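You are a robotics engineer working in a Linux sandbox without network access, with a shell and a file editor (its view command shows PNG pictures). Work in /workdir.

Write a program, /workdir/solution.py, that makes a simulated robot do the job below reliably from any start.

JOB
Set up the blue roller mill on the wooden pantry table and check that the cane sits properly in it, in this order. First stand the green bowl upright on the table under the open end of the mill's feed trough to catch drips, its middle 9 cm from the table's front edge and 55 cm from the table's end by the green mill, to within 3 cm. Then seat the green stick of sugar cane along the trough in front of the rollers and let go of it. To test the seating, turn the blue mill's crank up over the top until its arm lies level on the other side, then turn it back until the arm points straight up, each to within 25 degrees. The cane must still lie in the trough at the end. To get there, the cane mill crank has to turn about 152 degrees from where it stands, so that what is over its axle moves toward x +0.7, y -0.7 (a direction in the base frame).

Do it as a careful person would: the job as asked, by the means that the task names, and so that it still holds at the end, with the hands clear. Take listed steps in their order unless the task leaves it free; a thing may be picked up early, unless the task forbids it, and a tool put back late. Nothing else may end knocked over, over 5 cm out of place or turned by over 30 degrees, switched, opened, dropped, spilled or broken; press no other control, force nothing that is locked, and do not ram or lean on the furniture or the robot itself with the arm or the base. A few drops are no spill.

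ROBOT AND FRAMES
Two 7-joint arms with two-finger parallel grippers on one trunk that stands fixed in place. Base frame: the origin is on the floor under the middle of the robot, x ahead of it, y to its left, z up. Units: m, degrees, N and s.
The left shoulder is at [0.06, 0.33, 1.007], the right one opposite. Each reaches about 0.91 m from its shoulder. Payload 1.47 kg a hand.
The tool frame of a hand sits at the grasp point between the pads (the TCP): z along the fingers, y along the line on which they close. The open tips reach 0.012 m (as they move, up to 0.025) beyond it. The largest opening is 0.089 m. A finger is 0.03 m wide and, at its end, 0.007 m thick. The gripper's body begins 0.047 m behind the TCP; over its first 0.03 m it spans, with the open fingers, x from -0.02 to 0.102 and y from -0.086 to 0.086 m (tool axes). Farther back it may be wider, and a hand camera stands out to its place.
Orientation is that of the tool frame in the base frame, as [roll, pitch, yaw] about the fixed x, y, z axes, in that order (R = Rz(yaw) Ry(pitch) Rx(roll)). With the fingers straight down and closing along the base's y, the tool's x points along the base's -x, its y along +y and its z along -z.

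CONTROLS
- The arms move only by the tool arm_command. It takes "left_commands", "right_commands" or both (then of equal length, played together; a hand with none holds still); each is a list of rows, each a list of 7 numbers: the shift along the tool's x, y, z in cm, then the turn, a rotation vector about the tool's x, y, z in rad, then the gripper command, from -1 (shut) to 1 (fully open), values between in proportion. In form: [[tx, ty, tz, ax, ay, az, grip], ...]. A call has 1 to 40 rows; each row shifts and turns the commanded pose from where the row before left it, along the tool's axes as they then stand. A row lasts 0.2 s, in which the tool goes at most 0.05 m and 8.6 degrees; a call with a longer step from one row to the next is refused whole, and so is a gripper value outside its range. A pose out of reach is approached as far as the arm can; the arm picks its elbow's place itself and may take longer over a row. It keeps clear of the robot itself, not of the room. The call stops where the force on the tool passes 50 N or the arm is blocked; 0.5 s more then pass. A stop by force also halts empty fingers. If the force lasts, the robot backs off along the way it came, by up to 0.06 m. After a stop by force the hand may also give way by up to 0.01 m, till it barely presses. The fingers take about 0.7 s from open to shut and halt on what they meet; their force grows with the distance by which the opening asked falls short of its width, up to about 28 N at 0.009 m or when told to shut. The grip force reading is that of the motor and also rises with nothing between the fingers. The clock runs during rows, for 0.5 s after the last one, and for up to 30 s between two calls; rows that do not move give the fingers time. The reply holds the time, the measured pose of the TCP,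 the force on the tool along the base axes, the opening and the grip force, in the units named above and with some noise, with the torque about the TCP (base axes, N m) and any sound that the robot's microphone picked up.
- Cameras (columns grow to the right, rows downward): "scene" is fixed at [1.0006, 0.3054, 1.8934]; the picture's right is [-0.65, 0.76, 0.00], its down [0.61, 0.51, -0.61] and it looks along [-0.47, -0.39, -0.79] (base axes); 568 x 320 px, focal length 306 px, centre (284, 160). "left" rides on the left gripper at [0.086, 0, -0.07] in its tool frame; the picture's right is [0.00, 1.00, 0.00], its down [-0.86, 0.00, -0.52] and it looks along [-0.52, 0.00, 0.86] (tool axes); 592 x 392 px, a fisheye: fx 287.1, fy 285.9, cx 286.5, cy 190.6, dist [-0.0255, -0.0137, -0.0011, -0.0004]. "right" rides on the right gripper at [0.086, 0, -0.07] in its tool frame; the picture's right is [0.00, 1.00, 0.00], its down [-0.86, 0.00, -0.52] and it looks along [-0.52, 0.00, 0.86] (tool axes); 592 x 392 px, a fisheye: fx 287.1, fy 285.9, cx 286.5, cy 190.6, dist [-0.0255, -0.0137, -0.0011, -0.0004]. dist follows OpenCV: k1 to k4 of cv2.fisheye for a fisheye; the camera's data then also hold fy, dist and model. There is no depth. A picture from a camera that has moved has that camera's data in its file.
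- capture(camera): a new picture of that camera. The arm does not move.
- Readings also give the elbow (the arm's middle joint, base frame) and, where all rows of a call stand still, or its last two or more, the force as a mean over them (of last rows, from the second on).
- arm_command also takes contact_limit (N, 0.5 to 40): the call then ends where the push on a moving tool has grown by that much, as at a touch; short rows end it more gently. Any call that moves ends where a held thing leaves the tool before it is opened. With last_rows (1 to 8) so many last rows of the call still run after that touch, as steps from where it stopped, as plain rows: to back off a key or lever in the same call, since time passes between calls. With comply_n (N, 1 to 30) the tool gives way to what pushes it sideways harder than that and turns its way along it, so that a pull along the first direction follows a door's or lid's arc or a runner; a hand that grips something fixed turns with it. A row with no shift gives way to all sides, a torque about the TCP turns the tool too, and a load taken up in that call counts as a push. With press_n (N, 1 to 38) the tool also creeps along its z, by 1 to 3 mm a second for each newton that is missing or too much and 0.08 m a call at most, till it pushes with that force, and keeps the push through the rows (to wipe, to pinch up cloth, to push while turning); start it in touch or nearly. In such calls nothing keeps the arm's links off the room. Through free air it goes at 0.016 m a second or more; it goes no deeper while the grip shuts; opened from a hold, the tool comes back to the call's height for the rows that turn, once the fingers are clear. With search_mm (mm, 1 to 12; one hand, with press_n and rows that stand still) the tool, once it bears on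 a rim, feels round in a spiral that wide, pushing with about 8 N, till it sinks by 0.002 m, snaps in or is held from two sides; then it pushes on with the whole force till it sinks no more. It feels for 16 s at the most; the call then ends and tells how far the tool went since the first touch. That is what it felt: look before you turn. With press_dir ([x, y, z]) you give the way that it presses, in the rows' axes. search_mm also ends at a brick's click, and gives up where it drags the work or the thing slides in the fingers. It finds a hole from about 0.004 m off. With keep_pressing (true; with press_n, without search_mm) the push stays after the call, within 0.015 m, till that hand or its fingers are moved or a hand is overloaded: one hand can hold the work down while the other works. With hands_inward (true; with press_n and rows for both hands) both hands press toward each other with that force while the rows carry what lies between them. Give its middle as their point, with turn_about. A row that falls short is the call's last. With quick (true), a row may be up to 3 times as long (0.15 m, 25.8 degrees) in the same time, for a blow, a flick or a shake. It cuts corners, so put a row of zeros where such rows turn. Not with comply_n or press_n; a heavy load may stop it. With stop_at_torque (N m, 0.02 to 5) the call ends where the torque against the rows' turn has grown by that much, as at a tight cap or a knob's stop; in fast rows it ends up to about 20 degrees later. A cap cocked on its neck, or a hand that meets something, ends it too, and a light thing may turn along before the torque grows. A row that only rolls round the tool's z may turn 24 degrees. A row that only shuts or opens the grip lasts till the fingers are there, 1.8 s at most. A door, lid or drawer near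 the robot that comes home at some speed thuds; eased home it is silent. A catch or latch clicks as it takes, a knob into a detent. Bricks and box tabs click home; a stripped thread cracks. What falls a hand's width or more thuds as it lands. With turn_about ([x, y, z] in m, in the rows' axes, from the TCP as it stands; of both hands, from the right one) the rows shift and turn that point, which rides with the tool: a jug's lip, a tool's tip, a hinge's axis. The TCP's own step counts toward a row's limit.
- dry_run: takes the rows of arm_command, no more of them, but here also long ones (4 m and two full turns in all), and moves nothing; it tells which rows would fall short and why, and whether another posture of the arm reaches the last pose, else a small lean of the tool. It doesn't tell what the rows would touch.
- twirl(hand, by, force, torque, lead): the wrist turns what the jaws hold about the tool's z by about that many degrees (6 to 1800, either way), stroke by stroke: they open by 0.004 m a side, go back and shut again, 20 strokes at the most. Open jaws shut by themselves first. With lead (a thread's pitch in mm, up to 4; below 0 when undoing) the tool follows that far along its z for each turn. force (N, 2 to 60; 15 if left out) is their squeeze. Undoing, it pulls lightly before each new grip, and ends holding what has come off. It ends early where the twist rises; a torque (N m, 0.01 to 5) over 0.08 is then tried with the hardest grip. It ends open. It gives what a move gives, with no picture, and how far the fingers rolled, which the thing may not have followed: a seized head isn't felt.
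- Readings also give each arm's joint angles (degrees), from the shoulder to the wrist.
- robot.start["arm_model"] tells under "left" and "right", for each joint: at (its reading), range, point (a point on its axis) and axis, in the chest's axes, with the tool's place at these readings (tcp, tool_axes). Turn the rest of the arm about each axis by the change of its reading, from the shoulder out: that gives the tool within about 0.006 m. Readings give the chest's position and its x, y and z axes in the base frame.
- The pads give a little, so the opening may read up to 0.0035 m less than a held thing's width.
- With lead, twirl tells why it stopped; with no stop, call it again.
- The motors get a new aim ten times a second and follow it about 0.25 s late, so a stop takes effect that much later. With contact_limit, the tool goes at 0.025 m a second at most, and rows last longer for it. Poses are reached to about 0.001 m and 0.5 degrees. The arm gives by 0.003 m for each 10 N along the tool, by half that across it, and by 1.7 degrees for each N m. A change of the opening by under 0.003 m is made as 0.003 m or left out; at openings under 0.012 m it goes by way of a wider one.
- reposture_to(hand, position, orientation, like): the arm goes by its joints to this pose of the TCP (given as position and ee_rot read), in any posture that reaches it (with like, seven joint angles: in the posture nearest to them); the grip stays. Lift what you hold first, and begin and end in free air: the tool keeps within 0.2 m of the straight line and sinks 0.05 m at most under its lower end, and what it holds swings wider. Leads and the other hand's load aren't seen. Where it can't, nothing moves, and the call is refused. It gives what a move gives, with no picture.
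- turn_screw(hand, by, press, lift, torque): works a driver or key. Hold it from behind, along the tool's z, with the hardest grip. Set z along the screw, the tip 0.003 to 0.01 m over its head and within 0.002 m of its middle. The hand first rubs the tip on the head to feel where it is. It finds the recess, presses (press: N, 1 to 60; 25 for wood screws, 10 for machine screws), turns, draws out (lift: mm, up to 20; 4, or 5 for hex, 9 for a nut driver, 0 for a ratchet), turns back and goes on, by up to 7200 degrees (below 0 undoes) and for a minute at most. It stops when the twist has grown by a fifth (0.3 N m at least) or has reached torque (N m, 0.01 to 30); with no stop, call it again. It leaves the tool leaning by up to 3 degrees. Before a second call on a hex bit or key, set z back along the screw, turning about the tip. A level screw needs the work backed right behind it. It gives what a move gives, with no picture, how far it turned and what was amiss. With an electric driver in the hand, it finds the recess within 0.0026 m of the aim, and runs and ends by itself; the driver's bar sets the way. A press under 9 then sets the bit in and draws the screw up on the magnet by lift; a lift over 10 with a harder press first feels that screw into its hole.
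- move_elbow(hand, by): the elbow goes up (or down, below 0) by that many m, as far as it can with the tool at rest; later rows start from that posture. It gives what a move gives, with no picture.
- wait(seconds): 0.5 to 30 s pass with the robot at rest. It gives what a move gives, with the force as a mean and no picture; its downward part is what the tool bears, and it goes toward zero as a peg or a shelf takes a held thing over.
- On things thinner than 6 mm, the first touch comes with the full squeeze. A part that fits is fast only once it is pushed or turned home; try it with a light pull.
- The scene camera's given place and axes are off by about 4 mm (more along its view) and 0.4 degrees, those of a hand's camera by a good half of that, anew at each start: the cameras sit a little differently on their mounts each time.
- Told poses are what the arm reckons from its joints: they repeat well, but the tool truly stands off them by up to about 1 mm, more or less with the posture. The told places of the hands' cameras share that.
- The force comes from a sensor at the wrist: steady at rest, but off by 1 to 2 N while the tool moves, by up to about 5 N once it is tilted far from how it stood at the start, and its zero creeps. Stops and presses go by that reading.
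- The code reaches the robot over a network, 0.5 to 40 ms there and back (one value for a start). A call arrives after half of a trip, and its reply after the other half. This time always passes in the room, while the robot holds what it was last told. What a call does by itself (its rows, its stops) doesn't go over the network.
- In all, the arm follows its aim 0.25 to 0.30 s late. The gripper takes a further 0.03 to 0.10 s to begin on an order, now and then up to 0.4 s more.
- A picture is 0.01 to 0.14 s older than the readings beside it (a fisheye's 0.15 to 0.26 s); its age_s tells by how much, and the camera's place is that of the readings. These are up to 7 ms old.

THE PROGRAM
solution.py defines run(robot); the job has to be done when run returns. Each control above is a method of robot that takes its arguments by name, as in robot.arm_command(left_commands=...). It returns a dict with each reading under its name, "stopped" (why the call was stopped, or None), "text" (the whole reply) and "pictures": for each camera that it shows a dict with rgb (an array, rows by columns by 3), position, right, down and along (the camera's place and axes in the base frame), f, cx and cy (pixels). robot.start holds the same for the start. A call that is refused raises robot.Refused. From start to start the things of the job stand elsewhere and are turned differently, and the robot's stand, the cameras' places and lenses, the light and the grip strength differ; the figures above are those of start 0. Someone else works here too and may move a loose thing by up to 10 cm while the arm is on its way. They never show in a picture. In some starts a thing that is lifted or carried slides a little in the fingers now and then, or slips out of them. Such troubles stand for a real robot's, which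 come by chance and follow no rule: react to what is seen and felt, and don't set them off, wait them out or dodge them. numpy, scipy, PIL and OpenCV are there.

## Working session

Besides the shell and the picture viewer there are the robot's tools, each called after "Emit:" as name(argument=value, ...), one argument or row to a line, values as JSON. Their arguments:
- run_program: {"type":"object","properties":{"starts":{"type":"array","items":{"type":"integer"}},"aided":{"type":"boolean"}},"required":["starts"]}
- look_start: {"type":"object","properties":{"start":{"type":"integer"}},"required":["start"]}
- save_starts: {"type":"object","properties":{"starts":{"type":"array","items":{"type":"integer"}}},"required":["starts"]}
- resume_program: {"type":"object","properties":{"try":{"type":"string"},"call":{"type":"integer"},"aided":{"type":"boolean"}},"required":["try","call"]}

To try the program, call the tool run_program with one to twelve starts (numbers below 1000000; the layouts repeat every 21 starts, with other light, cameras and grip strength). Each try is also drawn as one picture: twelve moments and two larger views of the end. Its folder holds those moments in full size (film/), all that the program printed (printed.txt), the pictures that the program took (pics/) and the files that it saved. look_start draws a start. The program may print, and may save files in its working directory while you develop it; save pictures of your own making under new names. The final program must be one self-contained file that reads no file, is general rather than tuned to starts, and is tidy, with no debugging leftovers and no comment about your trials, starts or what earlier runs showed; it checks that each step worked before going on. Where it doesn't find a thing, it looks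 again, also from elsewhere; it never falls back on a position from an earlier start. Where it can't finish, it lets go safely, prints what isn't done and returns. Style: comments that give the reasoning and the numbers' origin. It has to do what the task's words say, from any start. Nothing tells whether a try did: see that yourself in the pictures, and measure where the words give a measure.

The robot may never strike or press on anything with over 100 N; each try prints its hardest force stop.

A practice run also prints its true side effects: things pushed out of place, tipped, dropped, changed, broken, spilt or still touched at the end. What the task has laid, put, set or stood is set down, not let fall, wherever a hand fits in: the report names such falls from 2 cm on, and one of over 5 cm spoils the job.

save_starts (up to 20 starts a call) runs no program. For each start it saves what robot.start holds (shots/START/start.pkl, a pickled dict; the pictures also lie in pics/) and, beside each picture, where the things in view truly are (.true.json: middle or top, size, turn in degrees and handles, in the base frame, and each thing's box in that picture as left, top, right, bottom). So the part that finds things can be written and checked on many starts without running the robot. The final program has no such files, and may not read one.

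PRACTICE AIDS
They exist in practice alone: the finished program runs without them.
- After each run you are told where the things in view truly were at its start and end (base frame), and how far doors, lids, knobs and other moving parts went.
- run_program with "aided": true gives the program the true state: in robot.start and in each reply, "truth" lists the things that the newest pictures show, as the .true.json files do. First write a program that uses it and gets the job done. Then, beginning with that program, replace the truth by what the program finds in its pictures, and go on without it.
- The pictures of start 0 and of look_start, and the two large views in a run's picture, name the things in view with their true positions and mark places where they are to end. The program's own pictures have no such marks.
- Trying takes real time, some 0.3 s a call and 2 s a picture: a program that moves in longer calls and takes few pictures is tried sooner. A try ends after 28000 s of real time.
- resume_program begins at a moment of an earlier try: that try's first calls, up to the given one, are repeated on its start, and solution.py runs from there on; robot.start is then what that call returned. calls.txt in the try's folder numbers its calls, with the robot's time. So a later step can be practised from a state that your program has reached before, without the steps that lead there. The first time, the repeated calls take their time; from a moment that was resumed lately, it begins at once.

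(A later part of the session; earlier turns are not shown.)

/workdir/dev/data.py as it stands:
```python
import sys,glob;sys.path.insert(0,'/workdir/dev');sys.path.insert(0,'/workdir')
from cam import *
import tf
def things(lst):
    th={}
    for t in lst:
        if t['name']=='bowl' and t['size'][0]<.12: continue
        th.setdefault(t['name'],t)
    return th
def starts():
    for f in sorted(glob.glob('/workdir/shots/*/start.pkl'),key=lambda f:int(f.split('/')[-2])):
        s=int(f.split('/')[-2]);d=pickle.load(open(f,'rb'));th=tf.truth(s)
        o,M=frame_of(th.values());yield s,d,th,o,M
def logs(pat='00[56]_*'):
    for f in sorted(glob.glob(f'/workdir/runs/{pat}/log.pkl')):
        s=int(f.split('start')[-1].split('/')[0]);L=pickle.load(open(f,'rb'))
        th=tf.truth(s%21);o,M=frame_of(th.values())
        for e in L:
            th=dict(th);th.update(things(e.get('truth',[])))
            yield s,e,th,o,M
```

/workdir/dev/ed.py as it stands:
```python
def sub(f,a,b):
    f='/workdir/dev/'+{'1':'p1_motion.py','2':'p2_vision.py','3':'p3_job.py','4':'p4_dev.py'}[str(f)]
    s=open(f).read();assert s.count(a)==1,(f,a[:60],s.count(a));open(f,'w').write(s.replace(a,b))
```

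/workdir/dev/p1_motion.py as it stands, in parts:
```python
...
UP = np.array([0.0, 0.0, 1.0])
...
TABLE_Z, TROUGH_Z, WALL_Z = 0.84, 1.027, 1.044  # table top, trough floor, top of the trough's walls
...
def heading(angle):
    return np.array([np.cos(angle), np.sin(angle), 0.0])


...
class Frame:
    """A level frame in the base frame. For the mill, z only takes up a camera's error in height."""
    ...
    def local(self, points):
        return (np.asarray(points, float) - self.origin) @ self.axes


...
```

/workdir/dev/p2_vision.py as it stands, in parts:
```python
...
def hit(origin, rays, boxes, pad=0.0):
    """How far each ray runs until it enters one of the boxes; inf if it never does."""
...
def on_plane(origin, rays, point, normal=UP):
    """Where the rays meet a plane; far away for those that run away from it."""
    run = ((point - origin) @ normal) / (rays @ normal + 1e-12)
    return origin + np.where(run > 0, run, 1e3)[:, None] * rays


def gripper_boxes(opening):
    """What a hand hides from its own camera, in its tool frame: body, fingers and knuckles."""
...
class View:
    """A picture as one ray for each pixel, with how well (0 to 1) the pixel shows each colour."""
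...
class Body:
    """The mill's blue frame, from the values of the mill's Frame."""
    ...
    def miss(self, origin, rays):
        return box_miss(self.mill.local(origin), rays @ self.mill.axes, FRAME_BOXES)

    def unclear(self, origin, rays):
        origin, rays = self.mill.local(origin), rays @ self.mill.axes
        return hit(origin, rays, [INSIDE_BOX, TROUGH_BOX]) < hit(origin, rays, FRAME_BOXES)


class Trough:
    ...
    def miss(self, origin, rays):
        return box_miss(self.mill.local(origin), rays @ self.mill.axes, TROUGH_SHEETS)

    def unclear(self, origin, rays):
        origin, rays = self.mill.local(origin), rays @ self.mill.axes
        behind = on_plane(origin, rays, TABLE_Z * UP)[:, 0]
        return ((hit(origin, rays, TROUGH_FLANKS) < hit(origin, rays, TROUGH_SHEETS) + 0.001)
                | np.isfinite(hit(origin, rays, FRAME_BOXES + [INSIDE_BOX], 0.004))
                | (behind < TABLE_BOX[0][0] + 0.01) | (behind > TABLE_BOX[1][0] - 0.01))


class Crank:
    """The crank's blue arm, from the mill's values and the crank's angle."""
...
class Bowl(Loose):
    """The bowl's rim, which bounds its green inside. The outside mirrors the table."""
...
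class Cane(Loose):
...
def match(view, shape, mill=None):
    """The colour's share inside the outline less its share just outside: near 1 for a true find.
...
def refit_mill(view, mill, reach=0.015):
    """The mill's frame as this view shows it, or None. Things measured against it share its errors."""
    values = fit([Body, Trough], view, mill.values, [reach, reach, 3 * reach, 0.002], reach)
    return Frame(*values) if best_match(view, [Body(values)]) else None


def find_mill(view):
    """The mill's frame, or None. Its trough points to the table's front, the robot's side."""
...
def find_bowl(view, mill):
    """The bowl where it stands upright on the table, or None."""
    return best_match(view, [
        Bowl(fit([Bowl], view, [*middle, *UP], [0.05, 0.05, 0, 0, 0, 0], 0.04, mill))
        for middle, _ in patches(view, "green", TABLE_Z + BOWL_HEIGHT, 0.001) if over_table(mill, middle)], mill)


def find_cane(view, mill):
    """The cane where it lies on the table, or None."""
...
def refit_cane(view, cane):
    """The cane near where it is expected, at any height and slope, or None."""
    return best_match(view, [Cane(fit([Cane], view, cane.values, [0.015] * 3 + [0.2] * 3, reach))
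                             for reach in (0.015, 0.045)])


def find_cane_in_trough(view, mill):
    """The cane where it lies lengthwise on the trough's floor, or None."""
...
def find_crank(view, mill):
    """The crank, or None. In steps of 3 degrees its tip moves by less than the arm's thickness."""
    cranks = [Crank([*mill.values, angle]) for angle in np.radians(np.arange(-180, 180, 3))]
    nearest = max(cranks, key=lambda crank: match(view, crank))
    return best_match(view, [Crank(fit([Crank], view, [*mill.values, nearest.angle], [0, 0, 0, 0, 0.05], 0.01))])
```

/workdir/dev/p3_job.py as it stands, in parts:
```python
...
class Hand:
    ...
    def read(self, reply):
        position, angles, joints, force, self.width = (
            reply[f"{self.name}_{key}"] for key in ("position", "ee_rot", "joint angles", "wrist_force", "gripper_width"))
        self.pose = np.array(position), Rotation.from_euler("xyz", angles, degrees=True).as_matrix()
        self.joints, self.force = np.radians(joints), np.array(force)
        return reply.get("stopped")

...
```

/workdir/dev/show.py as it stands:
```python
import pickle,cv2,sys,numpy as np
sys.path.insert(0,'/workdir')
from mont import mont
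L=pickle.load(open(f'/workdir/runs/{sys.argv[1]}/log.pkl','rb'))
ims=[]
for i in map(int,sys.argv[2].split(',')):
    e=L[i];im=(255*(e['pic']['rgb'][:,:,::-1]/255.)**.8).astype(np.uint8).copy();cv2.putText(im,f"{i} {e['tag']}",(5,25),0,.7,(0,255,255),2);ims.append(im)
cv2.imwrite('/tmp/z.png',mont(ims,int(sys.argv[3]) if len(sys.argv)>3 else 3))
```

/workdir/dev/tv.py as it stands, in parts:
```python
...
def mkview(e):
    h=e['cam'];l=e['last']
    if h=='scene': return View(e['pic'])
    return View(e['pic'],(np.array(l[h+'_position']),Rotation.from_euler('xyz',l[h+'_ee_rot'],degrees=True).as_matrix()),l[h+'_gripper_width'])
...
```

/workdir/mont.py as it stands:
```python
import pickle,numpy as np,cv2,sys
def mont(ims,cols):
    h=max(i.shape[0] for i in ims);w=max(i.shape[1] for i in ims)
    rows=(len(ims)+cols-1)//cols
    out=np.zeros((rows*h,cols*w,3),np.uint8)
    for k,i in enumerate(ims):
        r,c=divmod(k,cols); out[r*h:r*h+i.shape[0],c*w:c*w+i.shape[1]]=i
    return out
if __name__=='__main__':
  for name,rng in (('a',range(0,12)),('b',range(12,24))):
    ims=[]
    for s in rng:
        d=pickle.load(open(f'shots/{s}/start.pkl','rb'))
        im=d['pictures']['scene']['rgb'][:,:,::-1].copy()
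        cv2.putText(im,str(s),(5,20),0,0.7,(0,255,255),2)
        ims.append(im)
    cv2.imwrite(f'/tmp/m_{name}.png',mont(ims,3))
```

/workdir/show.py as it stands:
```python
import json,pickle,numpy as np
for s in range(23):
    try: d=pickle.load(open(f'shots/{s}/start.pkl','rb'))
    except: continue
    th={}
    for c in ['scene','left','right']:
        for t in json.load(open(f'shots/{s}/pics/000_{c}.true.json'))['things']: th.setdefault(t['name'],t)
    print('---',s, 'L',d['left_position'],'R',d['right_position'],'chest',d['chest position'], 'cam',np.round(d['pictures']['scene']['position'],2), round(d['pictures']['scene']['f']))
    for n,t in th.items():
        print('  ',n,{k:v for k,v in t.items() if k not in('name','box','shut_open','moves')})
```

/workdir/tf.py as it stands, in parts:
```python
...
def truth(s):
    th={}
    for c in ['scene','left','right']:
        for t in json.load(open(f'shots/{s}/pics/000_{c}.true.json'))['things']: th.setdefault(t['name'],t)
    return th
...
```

View /workdir/runs/013_start44/film.png

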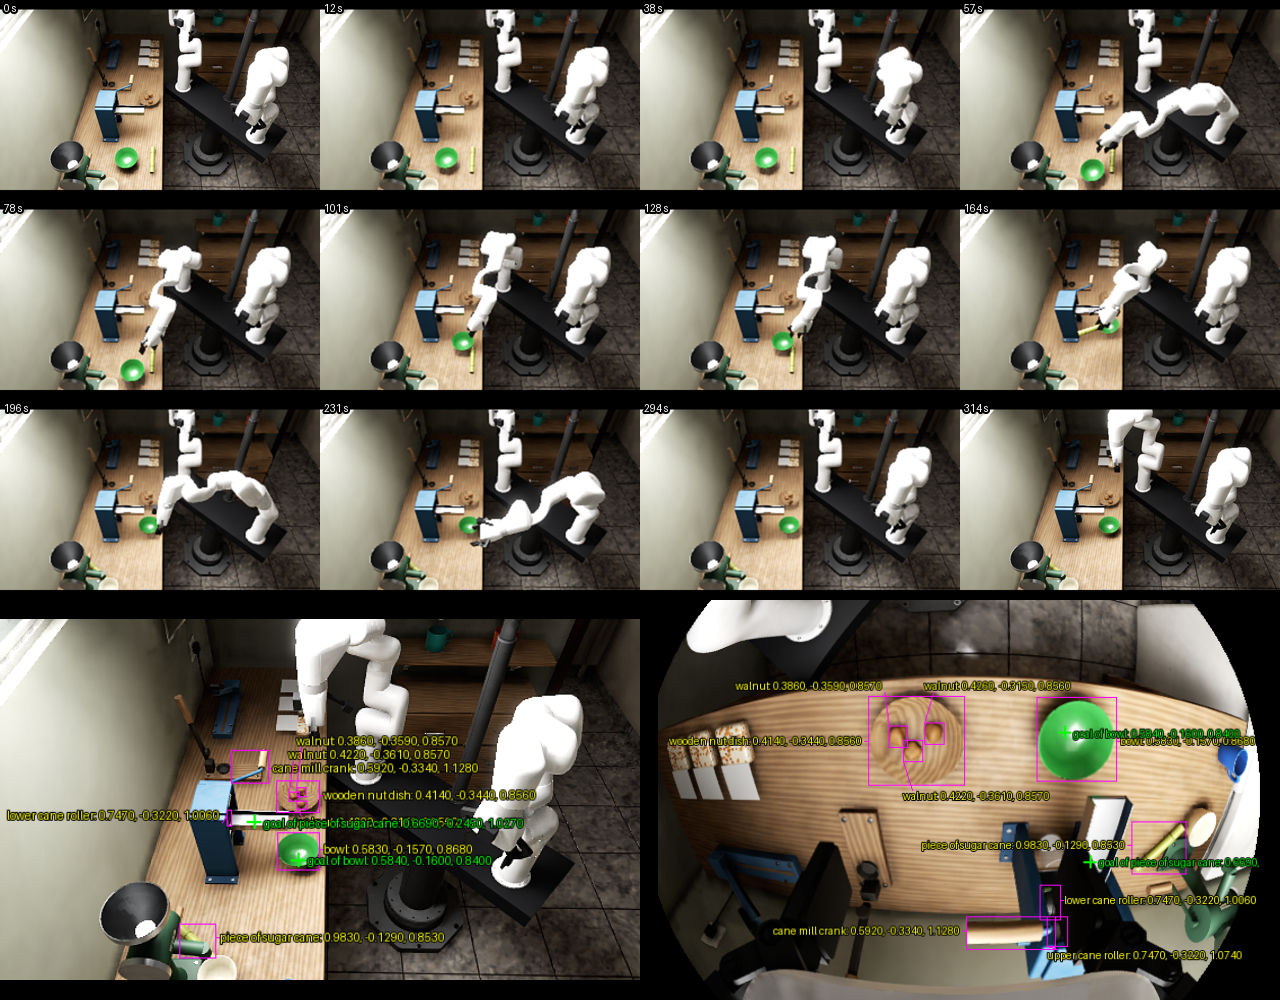

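```bash
cd /workdir && grep -E "pic[0-9] |find_mill|^ survey" runs/013_start44/log.txt | cut -c1-60 | head -18; cat dev/tv.py; python3 dev/show.py 013_start44 2,7,8,14 2
```

```text
  #1 pic0 scene t=0.0 B[  8 231 868]t0 C[-137  221  853]y-90
 find_mill 1 None
  #4 pic1 right t=3.3 B[  8 231 868]t0 C[-137  221  853]y-90
  #7 pic2 right t=6.5 B[  8 231 868]t0 C[-137  221  853]y-90
  #10 pic3 right t=9.8 B[  8 231 868]t0 C[-137  221  853]y-9
 find_mill 2 None
 find_mill 3 None
 find_mill 4 None
  #14 pic4 left t=19.9 B[  8 231 868]t0 C[-137  221  853]y-9
  #17 pic5 left t=23.2 B[  8 231 868]t0 C[-137  221  853]y-9
  #20 pic6 left t=26.4 B[  8 231 868]t0 C[-137  221  853]y-9
 find_mill 5 [ 6.  -0.4 -4. ]
  #24 pic7 right t=33.4 B[  8 231 868]t0 C[-137  221  853]y-
 find_mill 6 None
  #29 pic8 left t=44.8 B[  8 231 868]t0 C[-137  221  853]y-9
 survey mill[1.4 2.2] -1.6 place[-104.9    2. ] bowl [  6 23
  #33 pic9 left t=54.0 B[  8 231 868]t0 C[-137  221  853]y-9
 survey mill[1.4 2.2] -1.6 place[-104.9    2. ] bowl [-32 30
import sys,time;sys.path.insert(0,'/workdir/dev')
from data import *
import cam as CAM
exec(open('/workdir/dev/p1_motion.py').read());exec(open('/workdir/dev/p2_vision.py').read())
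np.set_printoptions(precision=1,suppress=True,linewidth=200)
def mkview(e):
    h=e['cam'];l=e['last']
    if h=='scene': return View(e['pic'])
    return View(e['pic'],(np.array(l[h+'_position']),Rotation.from_euler('xyz',l[h+'_ee_rot'],degrees=True).as_matrix()),l[h+'_gripper_width'])
def truemill(o,M): return Frame(o[0],o[1],np.arctan2(M[1,0],M[0,0]))
def overlay(pic,v,things,gamma=.6,scale=1):
    im=(255*(pic['rgb'][:,:,::-1]/255.)**gamma).astype(np.uint8).copy()
    im=cv2.resize(im,None,fx=scale,fy=scale,interpolation=cv2.INTER_CUBIC)
    def draw(f,col):
        f=cv2.resize(f.reshape(v.size).astype(np.float32),None,fx=scale,fy=scale,interpolation=cv2.INTER_LINEAR)
        cs,_=cv2.findContours((f<0).astype(np.uint8),cv2.RETR_LIST,cv2.CHAIN_APPROX_NONE)
        for c in cs:
            c=c[::2,0];im[c[:,1],c[:,0]]=col
    draw(v.usable-.5,(255,0,255))
    for t in things: draw(np.where(v.rays@(t.centre-v.origin)>0,t.miss(v.origin,v.rays),1),(0,0,255))
    return im
def millerr(m,val): return np.r_[1000*m.local([val[0],val[1],val[3]]),np.degrees((val[2]-m.values[2]+np.pi)%(2*np.pi)-np.pi)]
def bowlerr(m,th,b): return 1000*(m.local(b.centre)-m.local(np.array(th['bowl']['centre'])+[0,0,.028]))
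def caneerr(m,th,c):
    t=th['piece of sugar cane'];a=heading(np.radians(t['yaw']));d=c.centre-np.array(t['centre'])
    return np.r_[1000*d@a,1000*d@np.cross(UP,a),1000*d[2],(np.degrees(np.arctan2(c.axis[1],c.axis[0]))-t['yaw']+90)%180-90]
```

View /tmp/z.png

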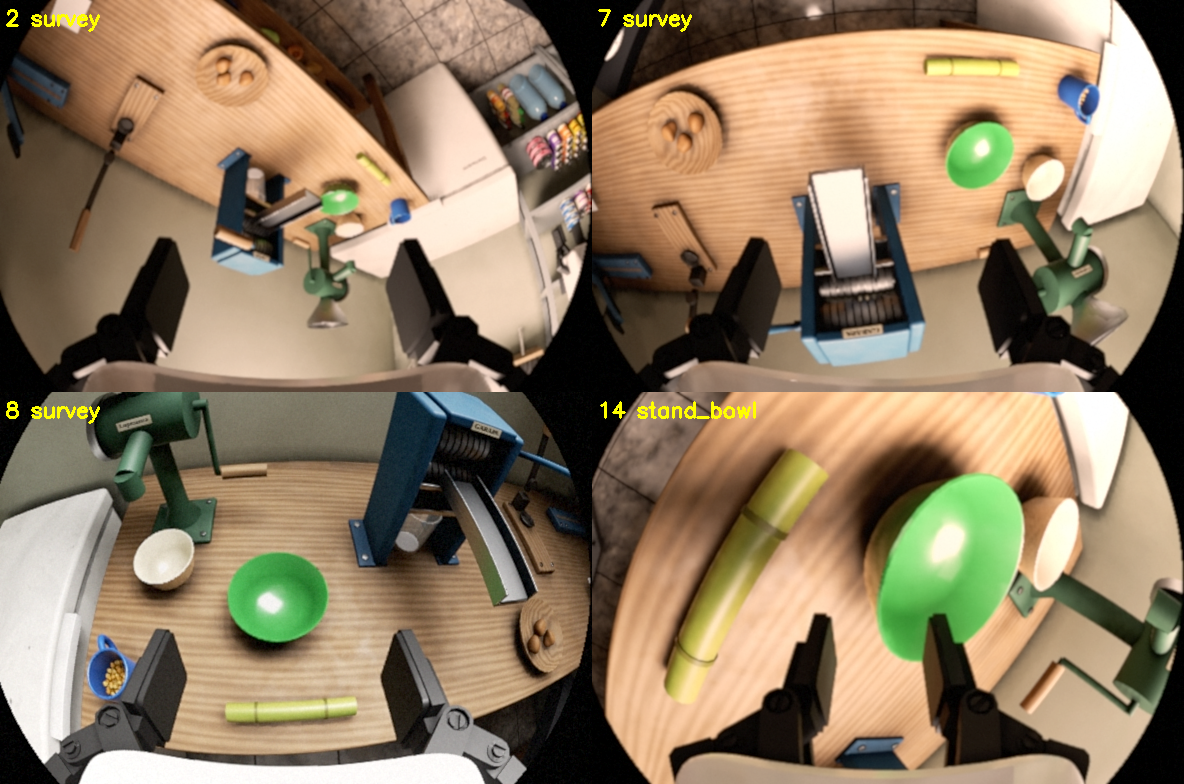

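```bash
cd /workdir && cat dev/data.py | head -30; cat > dev/cast.py <<'EOF'
exec(open('/workdir/dev/tv.py').read())
import glob,pickle
rows=[]
seen=set()
for d in sorted(glob.glob('/workdir/runs/0*_start*/log.pkl')):
    s=int(d.split('start')[1].split('/')[0])
    if int(d.split('/')[3][:3])<8 or s in seen: continue
    seen.add(s);L=pickle.load(open(d,'rb'))
    t=[x for x in L[0]['truth'] if x['name']=='cane mill trough'][0];m=Frame(*t['top'][:2],np.radians(t['yaw']))
    e=[e for e in L if e['tag']=='survey' and e['cam']=='right' and abs(m.local(e['pic']['position'])[1])<.1][0]
    v=mkview(e);rgb=cv2.GaussianBlur(e['pic']['rgb'].astype(np.float32),(0,0),.7).reshape(-1,3)
    b=Body(m.values);ins=(b.miss(v.origin,v.rays)<-.003)&v.usable&~b.unclear(v.origin,v.rays)&(v.rays@(b.centre-v.origin)>0)
    P=m.local(on_plane(v.origin,v.rays,TABLE_Z*UP));w=v.usable&(abs(P[:,0]-.05)<.2)&(abs(P[:,1])<.45)
    W=np.median(rgb[w],0);B=np.percentile(rgb[ins],30,axis=0);G=np.median(rgb.reshape(392,592,3)[380:388,230:350].reshape(-1,3),0)
    rows.append((match(v,b),s,W.round(),(100*W/W[1]).round()[[0,2]],B.round(),G.round(),(100*G/G[1]).round()[[0,2]]))
for r in sorted(rows,key=lambda r:r[0]): print(f'{r[0]:.2f}',*r[1:])
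EOF
python3 dev/cast.py | sed 's/\. / /g; s/\.\]/]/g'
```

```text
import sys,glob;sys.path.insert(0,'/workdir/dev');sys.path.insert(0,'/workdir')
from cam import *
import tf
def things(lst):
    th={}
    for t in lst:
        if t['name']=='bowl' and t['size'][0]<.12: continue
        th.setdefault(t['name'],t)
    return th
def starts():
    for f in sorted(glob.glob('/workdir/shots/*/start.pkl'),key=lambda f:int(f.split('/')[-2])):
        s=int(f.split('/')[-2]);d=pickle.load(open(f,'rb'));th=tf.truth(s)
        o,M=frame_of(th.values());yield s,d,th,o,M
def logs(pat='00[56]_*'):
    for f in sorted(glob.glob(f'/workdir/runs/{pat}/log.pkl')):
        s=int(f.split('start')[-1].split('/')[0]);L=pickle.load(open(f,'rb'))
        th=tf.truth(s%21);o,M=frame_of(th.values())
        for e in L:
            th=dict(th);th.update(things(e.get('truth',[])))
            yield s,e,th,o,M
0.60 44 [219 160 106] [137  66] [16 28 38] [158 128 101] [124  79]
0.73 45 [208 186 147] [112  79] [16 39 60] [172 176 171] [98 97]
0.73 47 [167 160 136] [104  85] [ 9 31 54] [108 119 125] [ 91 105]
0.77 20 [170 153 123] [111  81] [ 9 27 45] [146 150 145] [97 97]
0.81 22 [165 140 104] [118  75] [10 28 45] [132 130 130] [102 100]
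0.82 48 [235 208 167] [113  80] [17 42 67] [206 205 208] [100 102]
0.83 0 [189 165 122] [115  74] [11 30 47] [157 156 142] [100  91]
0.84 50 [169 142 105] [119  74] [ 9 27 43] [119 116 110] [102  95]
0.85 42 [157 141 105] [112  75] [ 7 23 38] [128 128 125] [100  98]
0.86 41 [179 163 136] [110  84] [10 30 53] [120 125 132] [ 96 105]
0.86 46 [165 146 116] [113  79] [ 9 28 49] [124 128 130] [ 97 102]
0.87 10 [175 152 115] [115  76] [10 27 43] [150 156 142] [96 91]
0.87 27 [179 143  99] [125  69] [12 28 39] [173 157 137] [110  87]
0.88 29 [209 188 145] [111  77] [16 41 64] [175 182 180] [96 99]
0.89 2 [164 139 101] [118  73] [ 9 25 38] [130 127 120] [102  94]
0.90 34 [187 161 120] [116  74] [13 32 47] [144 143 129] [101  91]
0.90 35 [147 124  90] [119  72] [ 6 19 30] [86 85 79] [101  93]
0.91 43 [179 157 121] [114  77] [11 30 47] [114 113 109] [101  97]
0.93 21 [173 145 111] [119  77] [ 9 25 42] [120 116 117] [103 101]
```

Emit:
save_starts(
  starts=[44,51,52,53,54,55,56,57,58,59,60,61,62,63,64,65,66,67,68,69],
)

```text
shots/44: start.pkl, pics/000_scene.true.json, pics/000_right.true.json, pics/000_left.true.json
shots/51: start.pkl, pics/000_scene.true.json, pics/000_right.true.json, pics/000_left.true.json
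shots/52: start.pkl, pics/000_scene.true.json, pics/000_right.true.json, pics/000_left.true.json
shots/53: start.pkl, pics/000_scene.true.json, pics/000_right.true.json, pics/000_left.true.json
shots/54: start.pkl, pics/000_scene.true.json, pics/000_right.true.json, pics/000_left.true.json
shots/55: start.pkl, pics/000_scene.true.json, pics/000_right.true.json, pics/000_left.true.json
shots/56: start.pkl, pics/000_scene.true.json, pics/000_right.true.json, pics/000_left.true.json
shots/57: start.pkl, pics/000_scene.true.json, pics/000_right.true.json, pics/000_left.true.json
shots/58: start.pkl, pics/000_scene.true.json, pics/000_right.true.json, pics/000_left.true.json
shots/59: start.pkl, pics/000_scene.true.json, pics/000_right.true.json, pics/000_left.true.json
shots/60: start.pkl, pics/000_scene.true.json, pics/000_right.true.json, pics/000_left.true.json
shots/61: start.pkl, pics/000_scene.true.json, pics/000_right.true.json, pics/000_left.true.json
shots/62: start.pkl, pics/000_scene.true.json, pics/000_right.true.json, pics/000_left.true.json
shots/63: start.pkl, pics/000_scene.true.json, pics/000_right.true.json, pics/000_left.true.json
shots/64: start.pkl, pics/000_scene.true.json, pics/000_right.true.json, pics/000_left.true.json
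shots/65: start.pkl, pics/000_scene.true.json, pics/000_right.true.json, pics/000_left.true.json
shots/66: start.pkl, pics/000_scene.true.json, pics/000_right.true.json, pics/000_left.true.json
shots/67: start.pkl, pics/000_scene.true.json, pics/000_right.true.json, pics/000_left.true.json
shots/68: start.pkl, pics/000_scene.true.json, pics/000_right.true.json, pics/000_left.true.json
shots/69: start.pkl, pics/000_scene.true.json, pics/000_right.true.json, pics/000_left.true.json
```

```bash
cd /workdir && cat > dev/cast2.py <<'EOF'
exec(open('/workdir/dev/tv.py').read())
import glob,pickle
def grey(pic,l,h):
    tool=(np.array(l[h+'_position']),Rotation.from_euler('xyz',l[h+'_ee_rot'],degrees=True).as_matrix())
    v=View(pic);rgb=cv2.GaussianBlur(pic['rgb'].astype(np.float32),(0,0),1.5).reshape(-1,3)
    own=v.usable&np.isfinite(hit((v.origin-tool[0])@tool[1],v.rays@tool[1],gripper_boxes(l[h+'_gripper_width']),-.002))
    x=rgb[own&(rgb.max(1)<240)&(rgb.min(1)>30)]
    return (100*np.median(x/x[:,1:2],0)[[0,2]]).round().astype(int),len(x)
for d in ['013_start44','013_start47','011_start27']:
    L=pickle.load(open(f'/workdir/runs/{d}/log.pkl','rb'))
    for h in('right','left'): print(d,h,' '.join('%d/%d'%tuple(grey(e['pic'],e['last'],h)[0]) for e in L[:24] if e['cam']==h))
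out=[]
for s,d,th,o,M in starts():
    for h in('right','left'):
        g,n=grey(d['pictures'][h],d,h);out.append((int(g[0]-g[1]),s,h[0],*g,n))
out.sort();print(len(out),'min n',min(o[-1] for o in out));print([f'{o[1]}{o[2]}:{o[3]}/{o[4]}' for o in out[:8]+out[-12:]])
EOF
python3 dev/cast2.py
```

```text
013_start44 right 126/83 124/83 128/81 125/83 125/83 124/81 121/80 121/80 125/83 122/80 121/80 121/79 123/80 122/83 122/82 122/83 122/84
013_start44 left 105/93 107/93 108/91 103/98 105/93 114/83
013_start47 right 91/107 91/106 95/104 92/105 92/102 93/101 94/100 91/105 93/101 93/99 94/98 93/102 92/103 93/103 93/103 91/106 91/99 91/106 90/108 85/118 91/105
013_start47 left 
011_start27 right 112/89 112/85 112/84 113/82 111/87 110/90 111/89 111/89 107/94 107/92 107/95 107/95 106/97 112/89
011_start27 left 
120 min n 3391
['54l:93/104', '56l:95/106', '20l:95/104', '53l:97/106', '0l:94/102', '23l:97/105', '14l:95/102', '63l:96/103', '68l:106/95', '68r:105/94', '32l:106/94', '36r:105/93', '66r:106/94', '44l:107/92', '17l:107/91', '51r:108/92', '55r:110/92', '60r:114/91', '27r:114/88', '44r:127/82']
```

```bash
cd /workdir && cp dev/p2_vision.py /tmp/p2_old.py && python3 - <<'EOF'
import sys;sys.path.insert(0,'dev')
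from ed import sub
sub(2,'''        if tool is not None:
            position, axes = tool
            self.usable &= np.isinf(hit((self.origin - position) @ axes, self.rays @ axes, gripper_boxes(opening), 0.002))
''','''        rgb = cv2.GaussianBlur(picture["rgb"].astype(np.float32), (0, 0), 0.7)
        if tool is not None:
            position, axes = tool
            meets = partial(hit, (self.origin - position) @ axes, self.rays @ axes, gripper_boxes(opening))
            rgb = balanced(rgb, rgb.reshape(-1, 3)[self.usable & np.isfinite(meets(-0.002))])   # the gripper is grey
            self.usable &= np.isinf(meets(0.002))
''')
sub(2,"cv2.split(cv2.GaussianBlur(picture[\"rgb\"].astype(np.float32), (0, 0), 0.7))","cv2.split(rgb)")
sub(2,'''class View:
''','''def balanced(rgb, greys):
    """The picture without the colour cast that these pixels show. Burnt-out white stays white."""
    greys = greys[(greys.min(1) > 30) & (greys.max(1) < 240)]       # the rest is grain or burnt out
    if len(greys) < 300:
        return rgb
    cast = np.median(greys / greys[:, 1:2], 0)
    return np.minimum(rgb * (cast.max() / cast), 255).astype(np.float32)


class View:
''')
EOF
cat > dev/rob.py <<'EOF'
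"""robustness of the finders on logged pictures: python3 rob.py [old] variants"""
exec(open('/workdir/dev/tv.py').read())
if 'old' in sys.argv: exec(open('/tmp/p2_old.py').read())
import glob,pickle,collections
rng=np.random.default_rng(0)
def spoil(rgb,k):
    x=rgb.astype(np.float32)
    if k=='warm': x=x*[1.15,1,.86]
    if k=='cold': x=x*[.85,1,1.16]
    if k=='green': x=x*[.92,1,.9]
    if k=='dark': x=x*.55+rng.normal(size=x.shape)*3
    if k=='bright': x=x*1.35
    if k=='blur': x=cv2.GaussianBlur(x,(0,0),1.3)
    return np.clip(x,0,255).astype(np.uint8)
runs={}
for d in sorted(glob.glob('/workdir/runs/0*_start*/log.pkl')):
    if int(d.split('/')[3][:3])>=9: runs[int(d.split('start')[1].split('/')[0])]=d
for k in [a for a in sys.argv[1:] if a!='old']:
  R=collections.defaultdict(list)
  for s,d in runs.items():
    L=pickle.load(open(d,'rb'));th=dict(tf.truth(s%21));m=None;last=None
    for i,e in enumerate(L):
        th.update(things(e['truth'] or []));t=th['cane mill trough'];m=Frame(*t['top'][:2],np.radians(t['yaw']))
        if e['cam']=='scene' and i: continue
        e=dict(e,pic=dict(e['pic'],rgb=spoil(e['pic']['rgb'],k)));v=mkview(e);eye=m.local(v.origin)
        b=Bowl([*th['bowl']['centre'][:2],.896,*UP]);t=th['piece of sugar cane'];c=Cane([*t['centre'],*heading(np.radians(t['yaw']))])
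        cr=Crank([*m.values,np.radians(th['cane mill crank']['now']-180)])
        def add(n,sh,mm=m): R[n].append((round(float(match(v,sh,mm)),2),f'{s}.{i}'))
        if e['cam']=='scene': add('sceneM',Body(m.values),None)
        elif e['tag']=='survey' and abs(eye[1])<.08 and eye[0]<-.2:
            add('ovM',Body(m.values),None);add('ovB',b);add('ovC' if c.centre[2]<.9 else 'ovCt',c) if abs(m.local(c.centre)[0]+.05)<.12 else 0
        elif e['tag']=='stand_bowl' and (i+1==len(L) or np.linalg.norm(v.origin-b.centre)<.26): add('B',b)
        elif e['tag']=='seat_cane': add('C',c,m if c.centre[2]<1.045 else None)
        elif e['tag']=='measure_crank': add('K',cr,None)
  print(k,' '.join(f'{n}:{np.median([x[0] for x in r]):.2f}/{min(r)[0]}@{min(r)[1]}/{sum(x[0]<.6 for x in r)}of{len(r)}' for n,r in R.items()),flush=True)
EOF
export OMP_NUM_THREADS=1; python3 dev/rob.py old none warm cold green dark bright blur > /tmp/r0.txt & python3 dev/rob.py none warm cold green dark bright blur > /tmp/r1.txt; wait; cat /tmp/r0.txt; echo; cat /tmp/r1.txt
```

```text
Still running in the background as job /tmp/bash_jobs.1000/fc28c4aa99eb (pid 4604).
```

```bash
cat /tmp/bash_jobs.1000/fc28c4aa99eb/stdout /tmp/bash_jobs.1000/fc28c4aa99eb/stderr | cut -c1-230
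```

```text
none sceneM:0.77/0.16@45.0/4of15 ovM:0.84/0.56@44.24/5of48 ovB:0.84/0.6@45.1/0of48 ovC:0.88/0.51@45.1/2of25 B:0.83/0.69@46.2/0of80 C:0.86/0.63@50.13/0of104 K:0.74/0.44@45.13/2of12 ovCt:0.82/0.52@48.28/2of16
warm sceneM:0.58/0.1@45.0/10of15 ovM:0.65/0.3@44.11/21of48 ovB:0.81/0.64@45.1/0of48 ovC:0.80/0.53@45.1/3of25 B:0.84/0.62@44.14/0of80 C:0.84/0.58@50.13/1of104 K:0.66/0.41@45.13/3of12 ovCt:0.83/0.65@27.14/0of16
cold sceneM:0.64/0.21@45.0/6of15 ovM:0.65/0.32@47.18/20of48 ovB:0.80/0.55@45.1/4of48 ovC:0.60/0.23@45.1/12of25 B:0.76/0.55@47.7/6of80 C:0.63/0.16@47.13/42of104 K:0.59/0.1@41.16/6of12 ovCt:0.37/0.03@47.18/13of16
green sceneM:0.76/0.16@45.0/3of15 ovM:0.81/0.39@45.1/13of48 ovB:0.87/0.61@45.1/0of48 ovC:0.55/0.26@29.1/17of25 B:0.86/0.71@46.2/0of80 C:0.78/0.41@29.9/16of104 K:0.73/0.44@45.13/2of12 ovCt:0.86/0.58@47.18/2of16
dark sceneM:0.76/0.16@45.0/4of15 ovM:0.83/0.52@44.24/10of48 ovB:0.84/0.6@45.1/0of48 ovC:0.87/0.48@45.1/2of25 B:0.82/0.68@46.2/0of80 C:0.82/0.62@50.13/0of104 K:0.73/0.42@45.13/2of12 ovCt:0.76/0.52@45.14/3of16
bright sceneM:0.60/0.12@45.0/7of15 ovM:0.77/0.39@45.1/12of48 ovB:0.81/0.47@45.1/4of48 ovC:0.51/0.01@45.1/15of25 B:0.79/0.51@48.7/7of80 C:0.83/0.34@45.6/15of104 K:0.74/0.44@45.13/2of12 ovCt:0.56/0.25@48.28/9of16
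blur sceneM:0.77/0.19@45.0/3of15 ovM:0.84/0.54@44.24/10of48 ovB:0.83/0.59@45.1/1of48 ovC:0.86/0.46@45.1/2of25 B:0.83/0.68@46.2/0of80 C:0.86/0.63@50.13/0of104 K:0.74/0.44@45.13/2of12 ovCt:0.81/0.51@48.28/2of16

none sceneM:0.77/0.16@45.0/4of15 ovM:0.86/0.73@45.1/0of48 ovB:0.83/0.6@45.1/0of48 ovC:0.83/0.5@45.1/3of25 B:0.80/0.57@44.17/1of80 C:0.86/0.62@45.6/0of104 K:0.79/0.43@45.13/2of12 ovCt:0.85/0.51@45.14/1of16
warm sceneM:0.58/0.1@45.0/10of15 ovM:0.84/0.63@45.1/0of48 ovB:0.83/0.51@44.11/2of48 ovC:0.80/0.25@45.1/9of25 B:0.78/0.38@44.10/8of80 C:0.86/0.49@45.6/4of104 K:0.80/0.43@45.13/2of12 ovCt:0.84/0.37@48.28/3of16
cold sceneM:0.64/0.21@45.0/6of15 ovM:0.85/0.64@48.11/0of48 ovB:0.84/0.55@45.1/1of48 ovC:0.80/0.27@45.1/6of25 B:0.80/0.65@45.4/0of80 C:0.85/0.52@45.6/3of104 K:0.80/0.43@45.13/2of12 ovCt:0.82/0.37@48.28/4of16
green sceneM:0.76/0.16@45.0/3of15 ovM:0.86/0.73@45.1/0of48 ovB:0.84/0.6@45.1/0of48 ovC:0.86/0.5@45.1/2of25 B:0.80/0.66@44.17/0of80 C:0.86/0.62@45.6/0of104 K:0.79/0.43@45.13/2of12 ovCt:0.82/0.51@45.14/1of16
dark sceneM:0.76/0.16@45.0/4of15 ovM:0.85/0.72@22.18/0of48 ovB:0.84/0.6@45.1/0of48 ovC:0.82/0.45@45.1/4of25 B:0.79/0.67@46.2/0of80 C:0.82/0.62@29.9/0of104 K:0.77/0.42@45.13/2of12 ovCt:0.72/0.48@45.14/3of16
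bright sceneM:0.60/0.12@45.0/7of15 ovM:0.72/0.38@45.1/4of48 ovB:0.78/0.29@44.11/8of48 ovC:0.47/-0.0@45.1/20of25 B:0.67/0.17@44.17/25of80 C:0.81/0.27@45.6/21of104 K:0.81/0.43@45.13/2of12 ovCt:0.45/0.24@48.28/12of16
blur sceneM:0.77/0.19@45.0/3of15 ovM:0.86/0.74@45.1/0of48 ovB:0.83/0.59@45.1/1of48 ovC:0.81/0.42@45.1/4of25 B:0.80/0.57@44.17/1of80 C:0.86/0.62@45.6/0of104 K:0.78/0.42@45.13/2of12 ovCt:0.83/0.51@45.14/2of16
```

```bash
cd /workdir && python3 - <<'EOF'
import sys;sys.path.insert(0,'dev')
from ed import sub
sub(2,'''    """The picture without the colour cast that these pixels show. Burnt-out white stays white."""''','''    """The picture without the colour cast that these pixels show."""''')
sub(2,'''    cast = np.median(greys / greys[:, 1:2], 0)
    return np.minimum(rgb * (cast.max() / cast), 255).astype(np.float32)
''','''    even = rgb / np.median(greys / greys[:, 1:2], 0)
    return np.where(rgb > 250, even.max(2, keepdims=True), even)    # a burnt-out channel stays the brightest
''')
EOF
cat > dev/masks.py <<'EOF'
"""python3 masks.py RUN:i[:gain] ... -> /tmp/z.png, picture and masks (R lime, G bowl, B blue)"""
exec(open('/workdir/dev/tv.py').read())
import pickle
rows=[]
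for a in sys.argv[1:]:
    r,i,*g=a.split(':');e=pickle.load(open(f'/workdir/runs/{r}/log.pkl','rb'))[int(i)]
    rgb=np.clip(e['pic']['rgb']*float(g[0] if g else 1),0,255).astype(np.uint8);e=dict(e,pic=dict(e['pic'],rgb=rgb));v=mkview(e)
    m=(255*np.dstack([v.colours[c].reshape(v.size) for c in('blue','green','lime')])).astype(np.uint8)
    rows.append(np.vstack([cv2.resize(x,(420,278),interpolation=cv2.INTER_AREA) for x in(rgb[:,:,::-1],m)]))
cv2.imwrite('/tmp/z.png',np.hstack(rows))
EOF
python3 dev/masks.py 011_start45:0 011_start45:1 011_start45:13 013_start48:28
```

```text
(no output)
```

View /tmp/z.png

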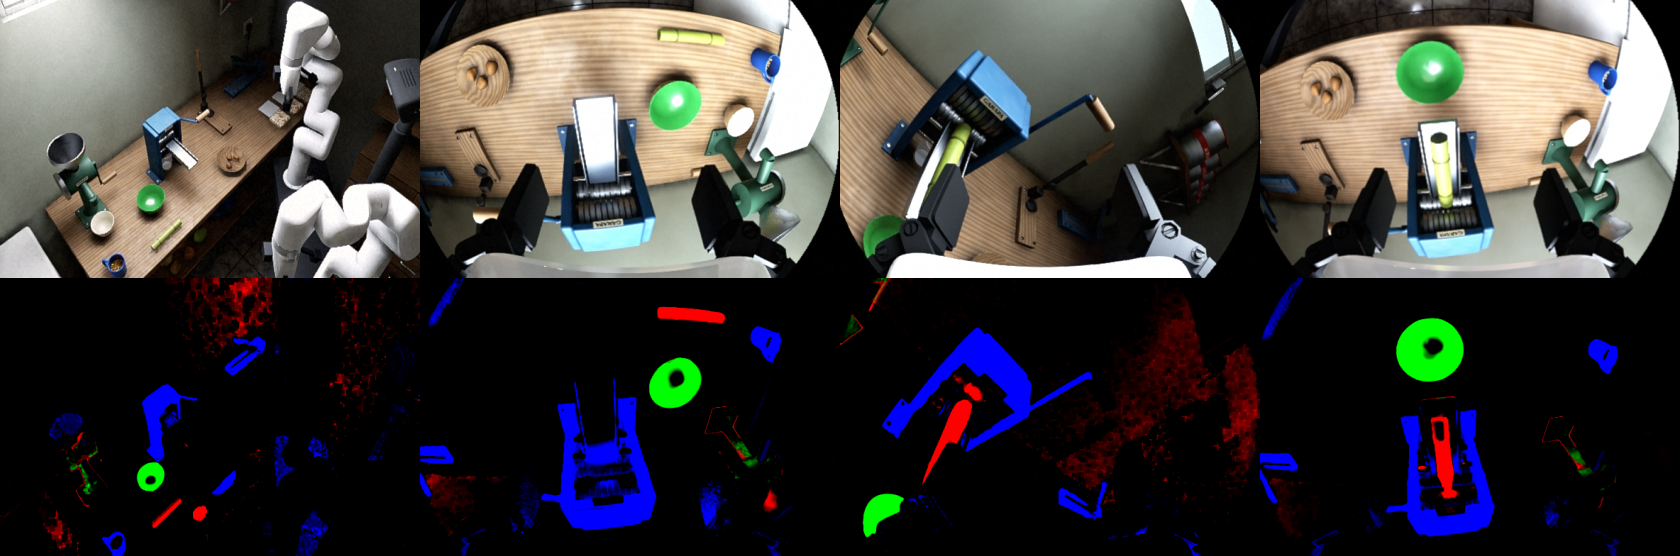

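```bash
cd /workdir && python3 - <<'EOF'
s=open('dev/rob.py').read()
a=s.index("        def add(n,sh");b=s.index("  print(k,")
s=s[:a]+'''        def add(n,f,err):
            SC.clear();r=f();R[n].append((round(float(max(SC[-1] if SC else [0],default=0)),2),f'{s}.{i}',err(r) if r else np.nan));return r
        d2=lambda t:lambda r:1000*np.linalg.norm((r.centre-t.centre)[:2])
        dm=lambda r:1000*np.linalg.norm(r.origin[:2]-m.origin[:2])
        if e['cam']=='scene': add('sceneM',lambda:find_mill(v),dm)
        elif e['tag']=='survey' and abs(eye[1])<.08 and eye[0]<-.2 and (i==1 or i==len(L)-1):
            mm=add('ovM',lambda:refit_mill(v,m,.03),dm) or m;add('ovB',lambda:find_bowl(v,mm),d2(b))
            if c.centre[2]>1: add('ovCt',lambda:find_cane_in_trough(v,mm),d2(c))
            elif m.local(c.centre)[0]<.1: add('ovC',lambda:find_cane(v,mm),d2(c))
        elif e['tag']=='stand_bowl' and i<6: add('B',lambda:find_bowl(v,m),d2(b))
        elif e['tag']=='seat_cane':
            if c.centre[2]<.86: add('C',lambda:find_cane(v,m),d2(c))
            elif c.centre[2]<1.045: add('Ct',lambda:find_cane_in_trough(v,refit_mill(v,m) or m),d2(c))
            else: add('Ch',lambda:refit_cane(v,c),d2(c))
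        elif e['tag']=='measure_crank': add('K',lambda:find_crank(v,refit_mill(v,m) or m),lambda r:abs(np.degrees(r.angle-cr.angle)))
  print(k,' '.join(f'{n}:{min(r)[0]}@{min(r)[1]},{sum(x[0]<=.6 for x in r)}/{len(r)},e{np.nanmax([x[2] for x in r]):.0f}' for n,r in R.items()),flush=True)
'''
s=s.replace("rng=np.random","""SC=[]
def best_match(view,shapes,mill=None):
    scores=[match(view,shape,mill) for shape in shapes];SC.append(scores)
    return shapes[np.argmax(scores)] if shapes and max(scores)>0.6 else None
rng=np.random""",1).replace("if k=='bright': x=x*1.35","if k=='bright': x=x*1.2")
open('dev/rob.py','w').write(s)
EOF
export OMP_NUM_THREADS=1; timeout 570 python3 dev/rob.py none warm dark > /tmp/r0.txt 2>&1 & timeout 570 python3 dev/rob.py cold bright blur > /tmp/r1.txt 2>&1; wait; cat /tmp/r0.txt /tmp/r1.txt | cut -c1-260
```

```text
none sceneM:0.8@21.0,0/15,e33 ovM:0.86@22.18,0/26,e10 ovB:0.84@41.1,0/26,e10 ovC:0.97@29.1,0/12,e8 B:0.77@43.4,0/47,e9 C:0.77@48.16,0/48,e5 Ch:0.77@48.24,0/43,e7 Ct:0.88@50.16,0/13,e5 K:0.82@41.16,0/12,e4 ovCt:0.64@45.14,0/14,e10
warm sceneM:0.47@21.0,8/15,e48 ovM:0.87@21.14,0/26,e10 ovB:0.83@41.1,0/26,e10 ovC:0.94@29.1,0/12,e7 B:0.76@43.4,0/47,e9 C:0.75@48.16,0/48,e5 Ch:0.74@48.24,0/43,e7 Ct:0.85@50.16,0/13,e5 K:0.81@41.16,0/12,e4 ovCt:0.65@45.14,0/14,e10
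dark sceneM:0.79@21.0,0/15,e33 ovM:0.84@42.14,0/26,e10 ovB:0.82@41.1,0/26,e10 ovC:0.87@29.1,0/12,e8 B:0.74@43.4,0/47,e8 C:0.7@48.18,0/48,e5 Ch:0.78@48.24,0/43,e8 Ct:0.82@48.27,0/13,e5 K:0.83@27.13,0/12,e4 ovCt:0.63@45.14,0/14,e10
cold sceneM:0.23@41.0,3/15,e35 ovM:0.86@45.14,0/26,e10 ovB:0.83@41.1,0/26,e10 ovC:0.97@41.1,0/12,e8 B:0.77@22.4,0/47,e9 C:0.75@48.16,0/48,e5 Ch:0.73@48.24,0/43,e7 Ct:0.84@50.16,0/13,e5 K:0.83@27.13,0/12,e4 ovCt:0.66@45.14,0/14,e10
bright sceneM:0.48@21.0,1/15,e33 ovM:0.79@45.14,0/26,e9 ovB:0.76@45.1,0/26,e11 ovC:0.49@29.1,2/12,e7 B:0.51@48.5,2/47,e9 C:0.54@48.16,3/48,e5 Ch:0.63@44.23,0/43,e7 Ct:0.87@50.16,0/13,e5 K:0.86@41.16,0/12,e4 ovCt:0.44@48.28,3/14,e11
```

```bash
cd /workdir && python3 dev/masks.py 009_start29:1:1.2 013_start48:5:1.2 013_start48:16:1.2 013_start48:28:1.2 011_start45:14
```

```text
(no output)
```

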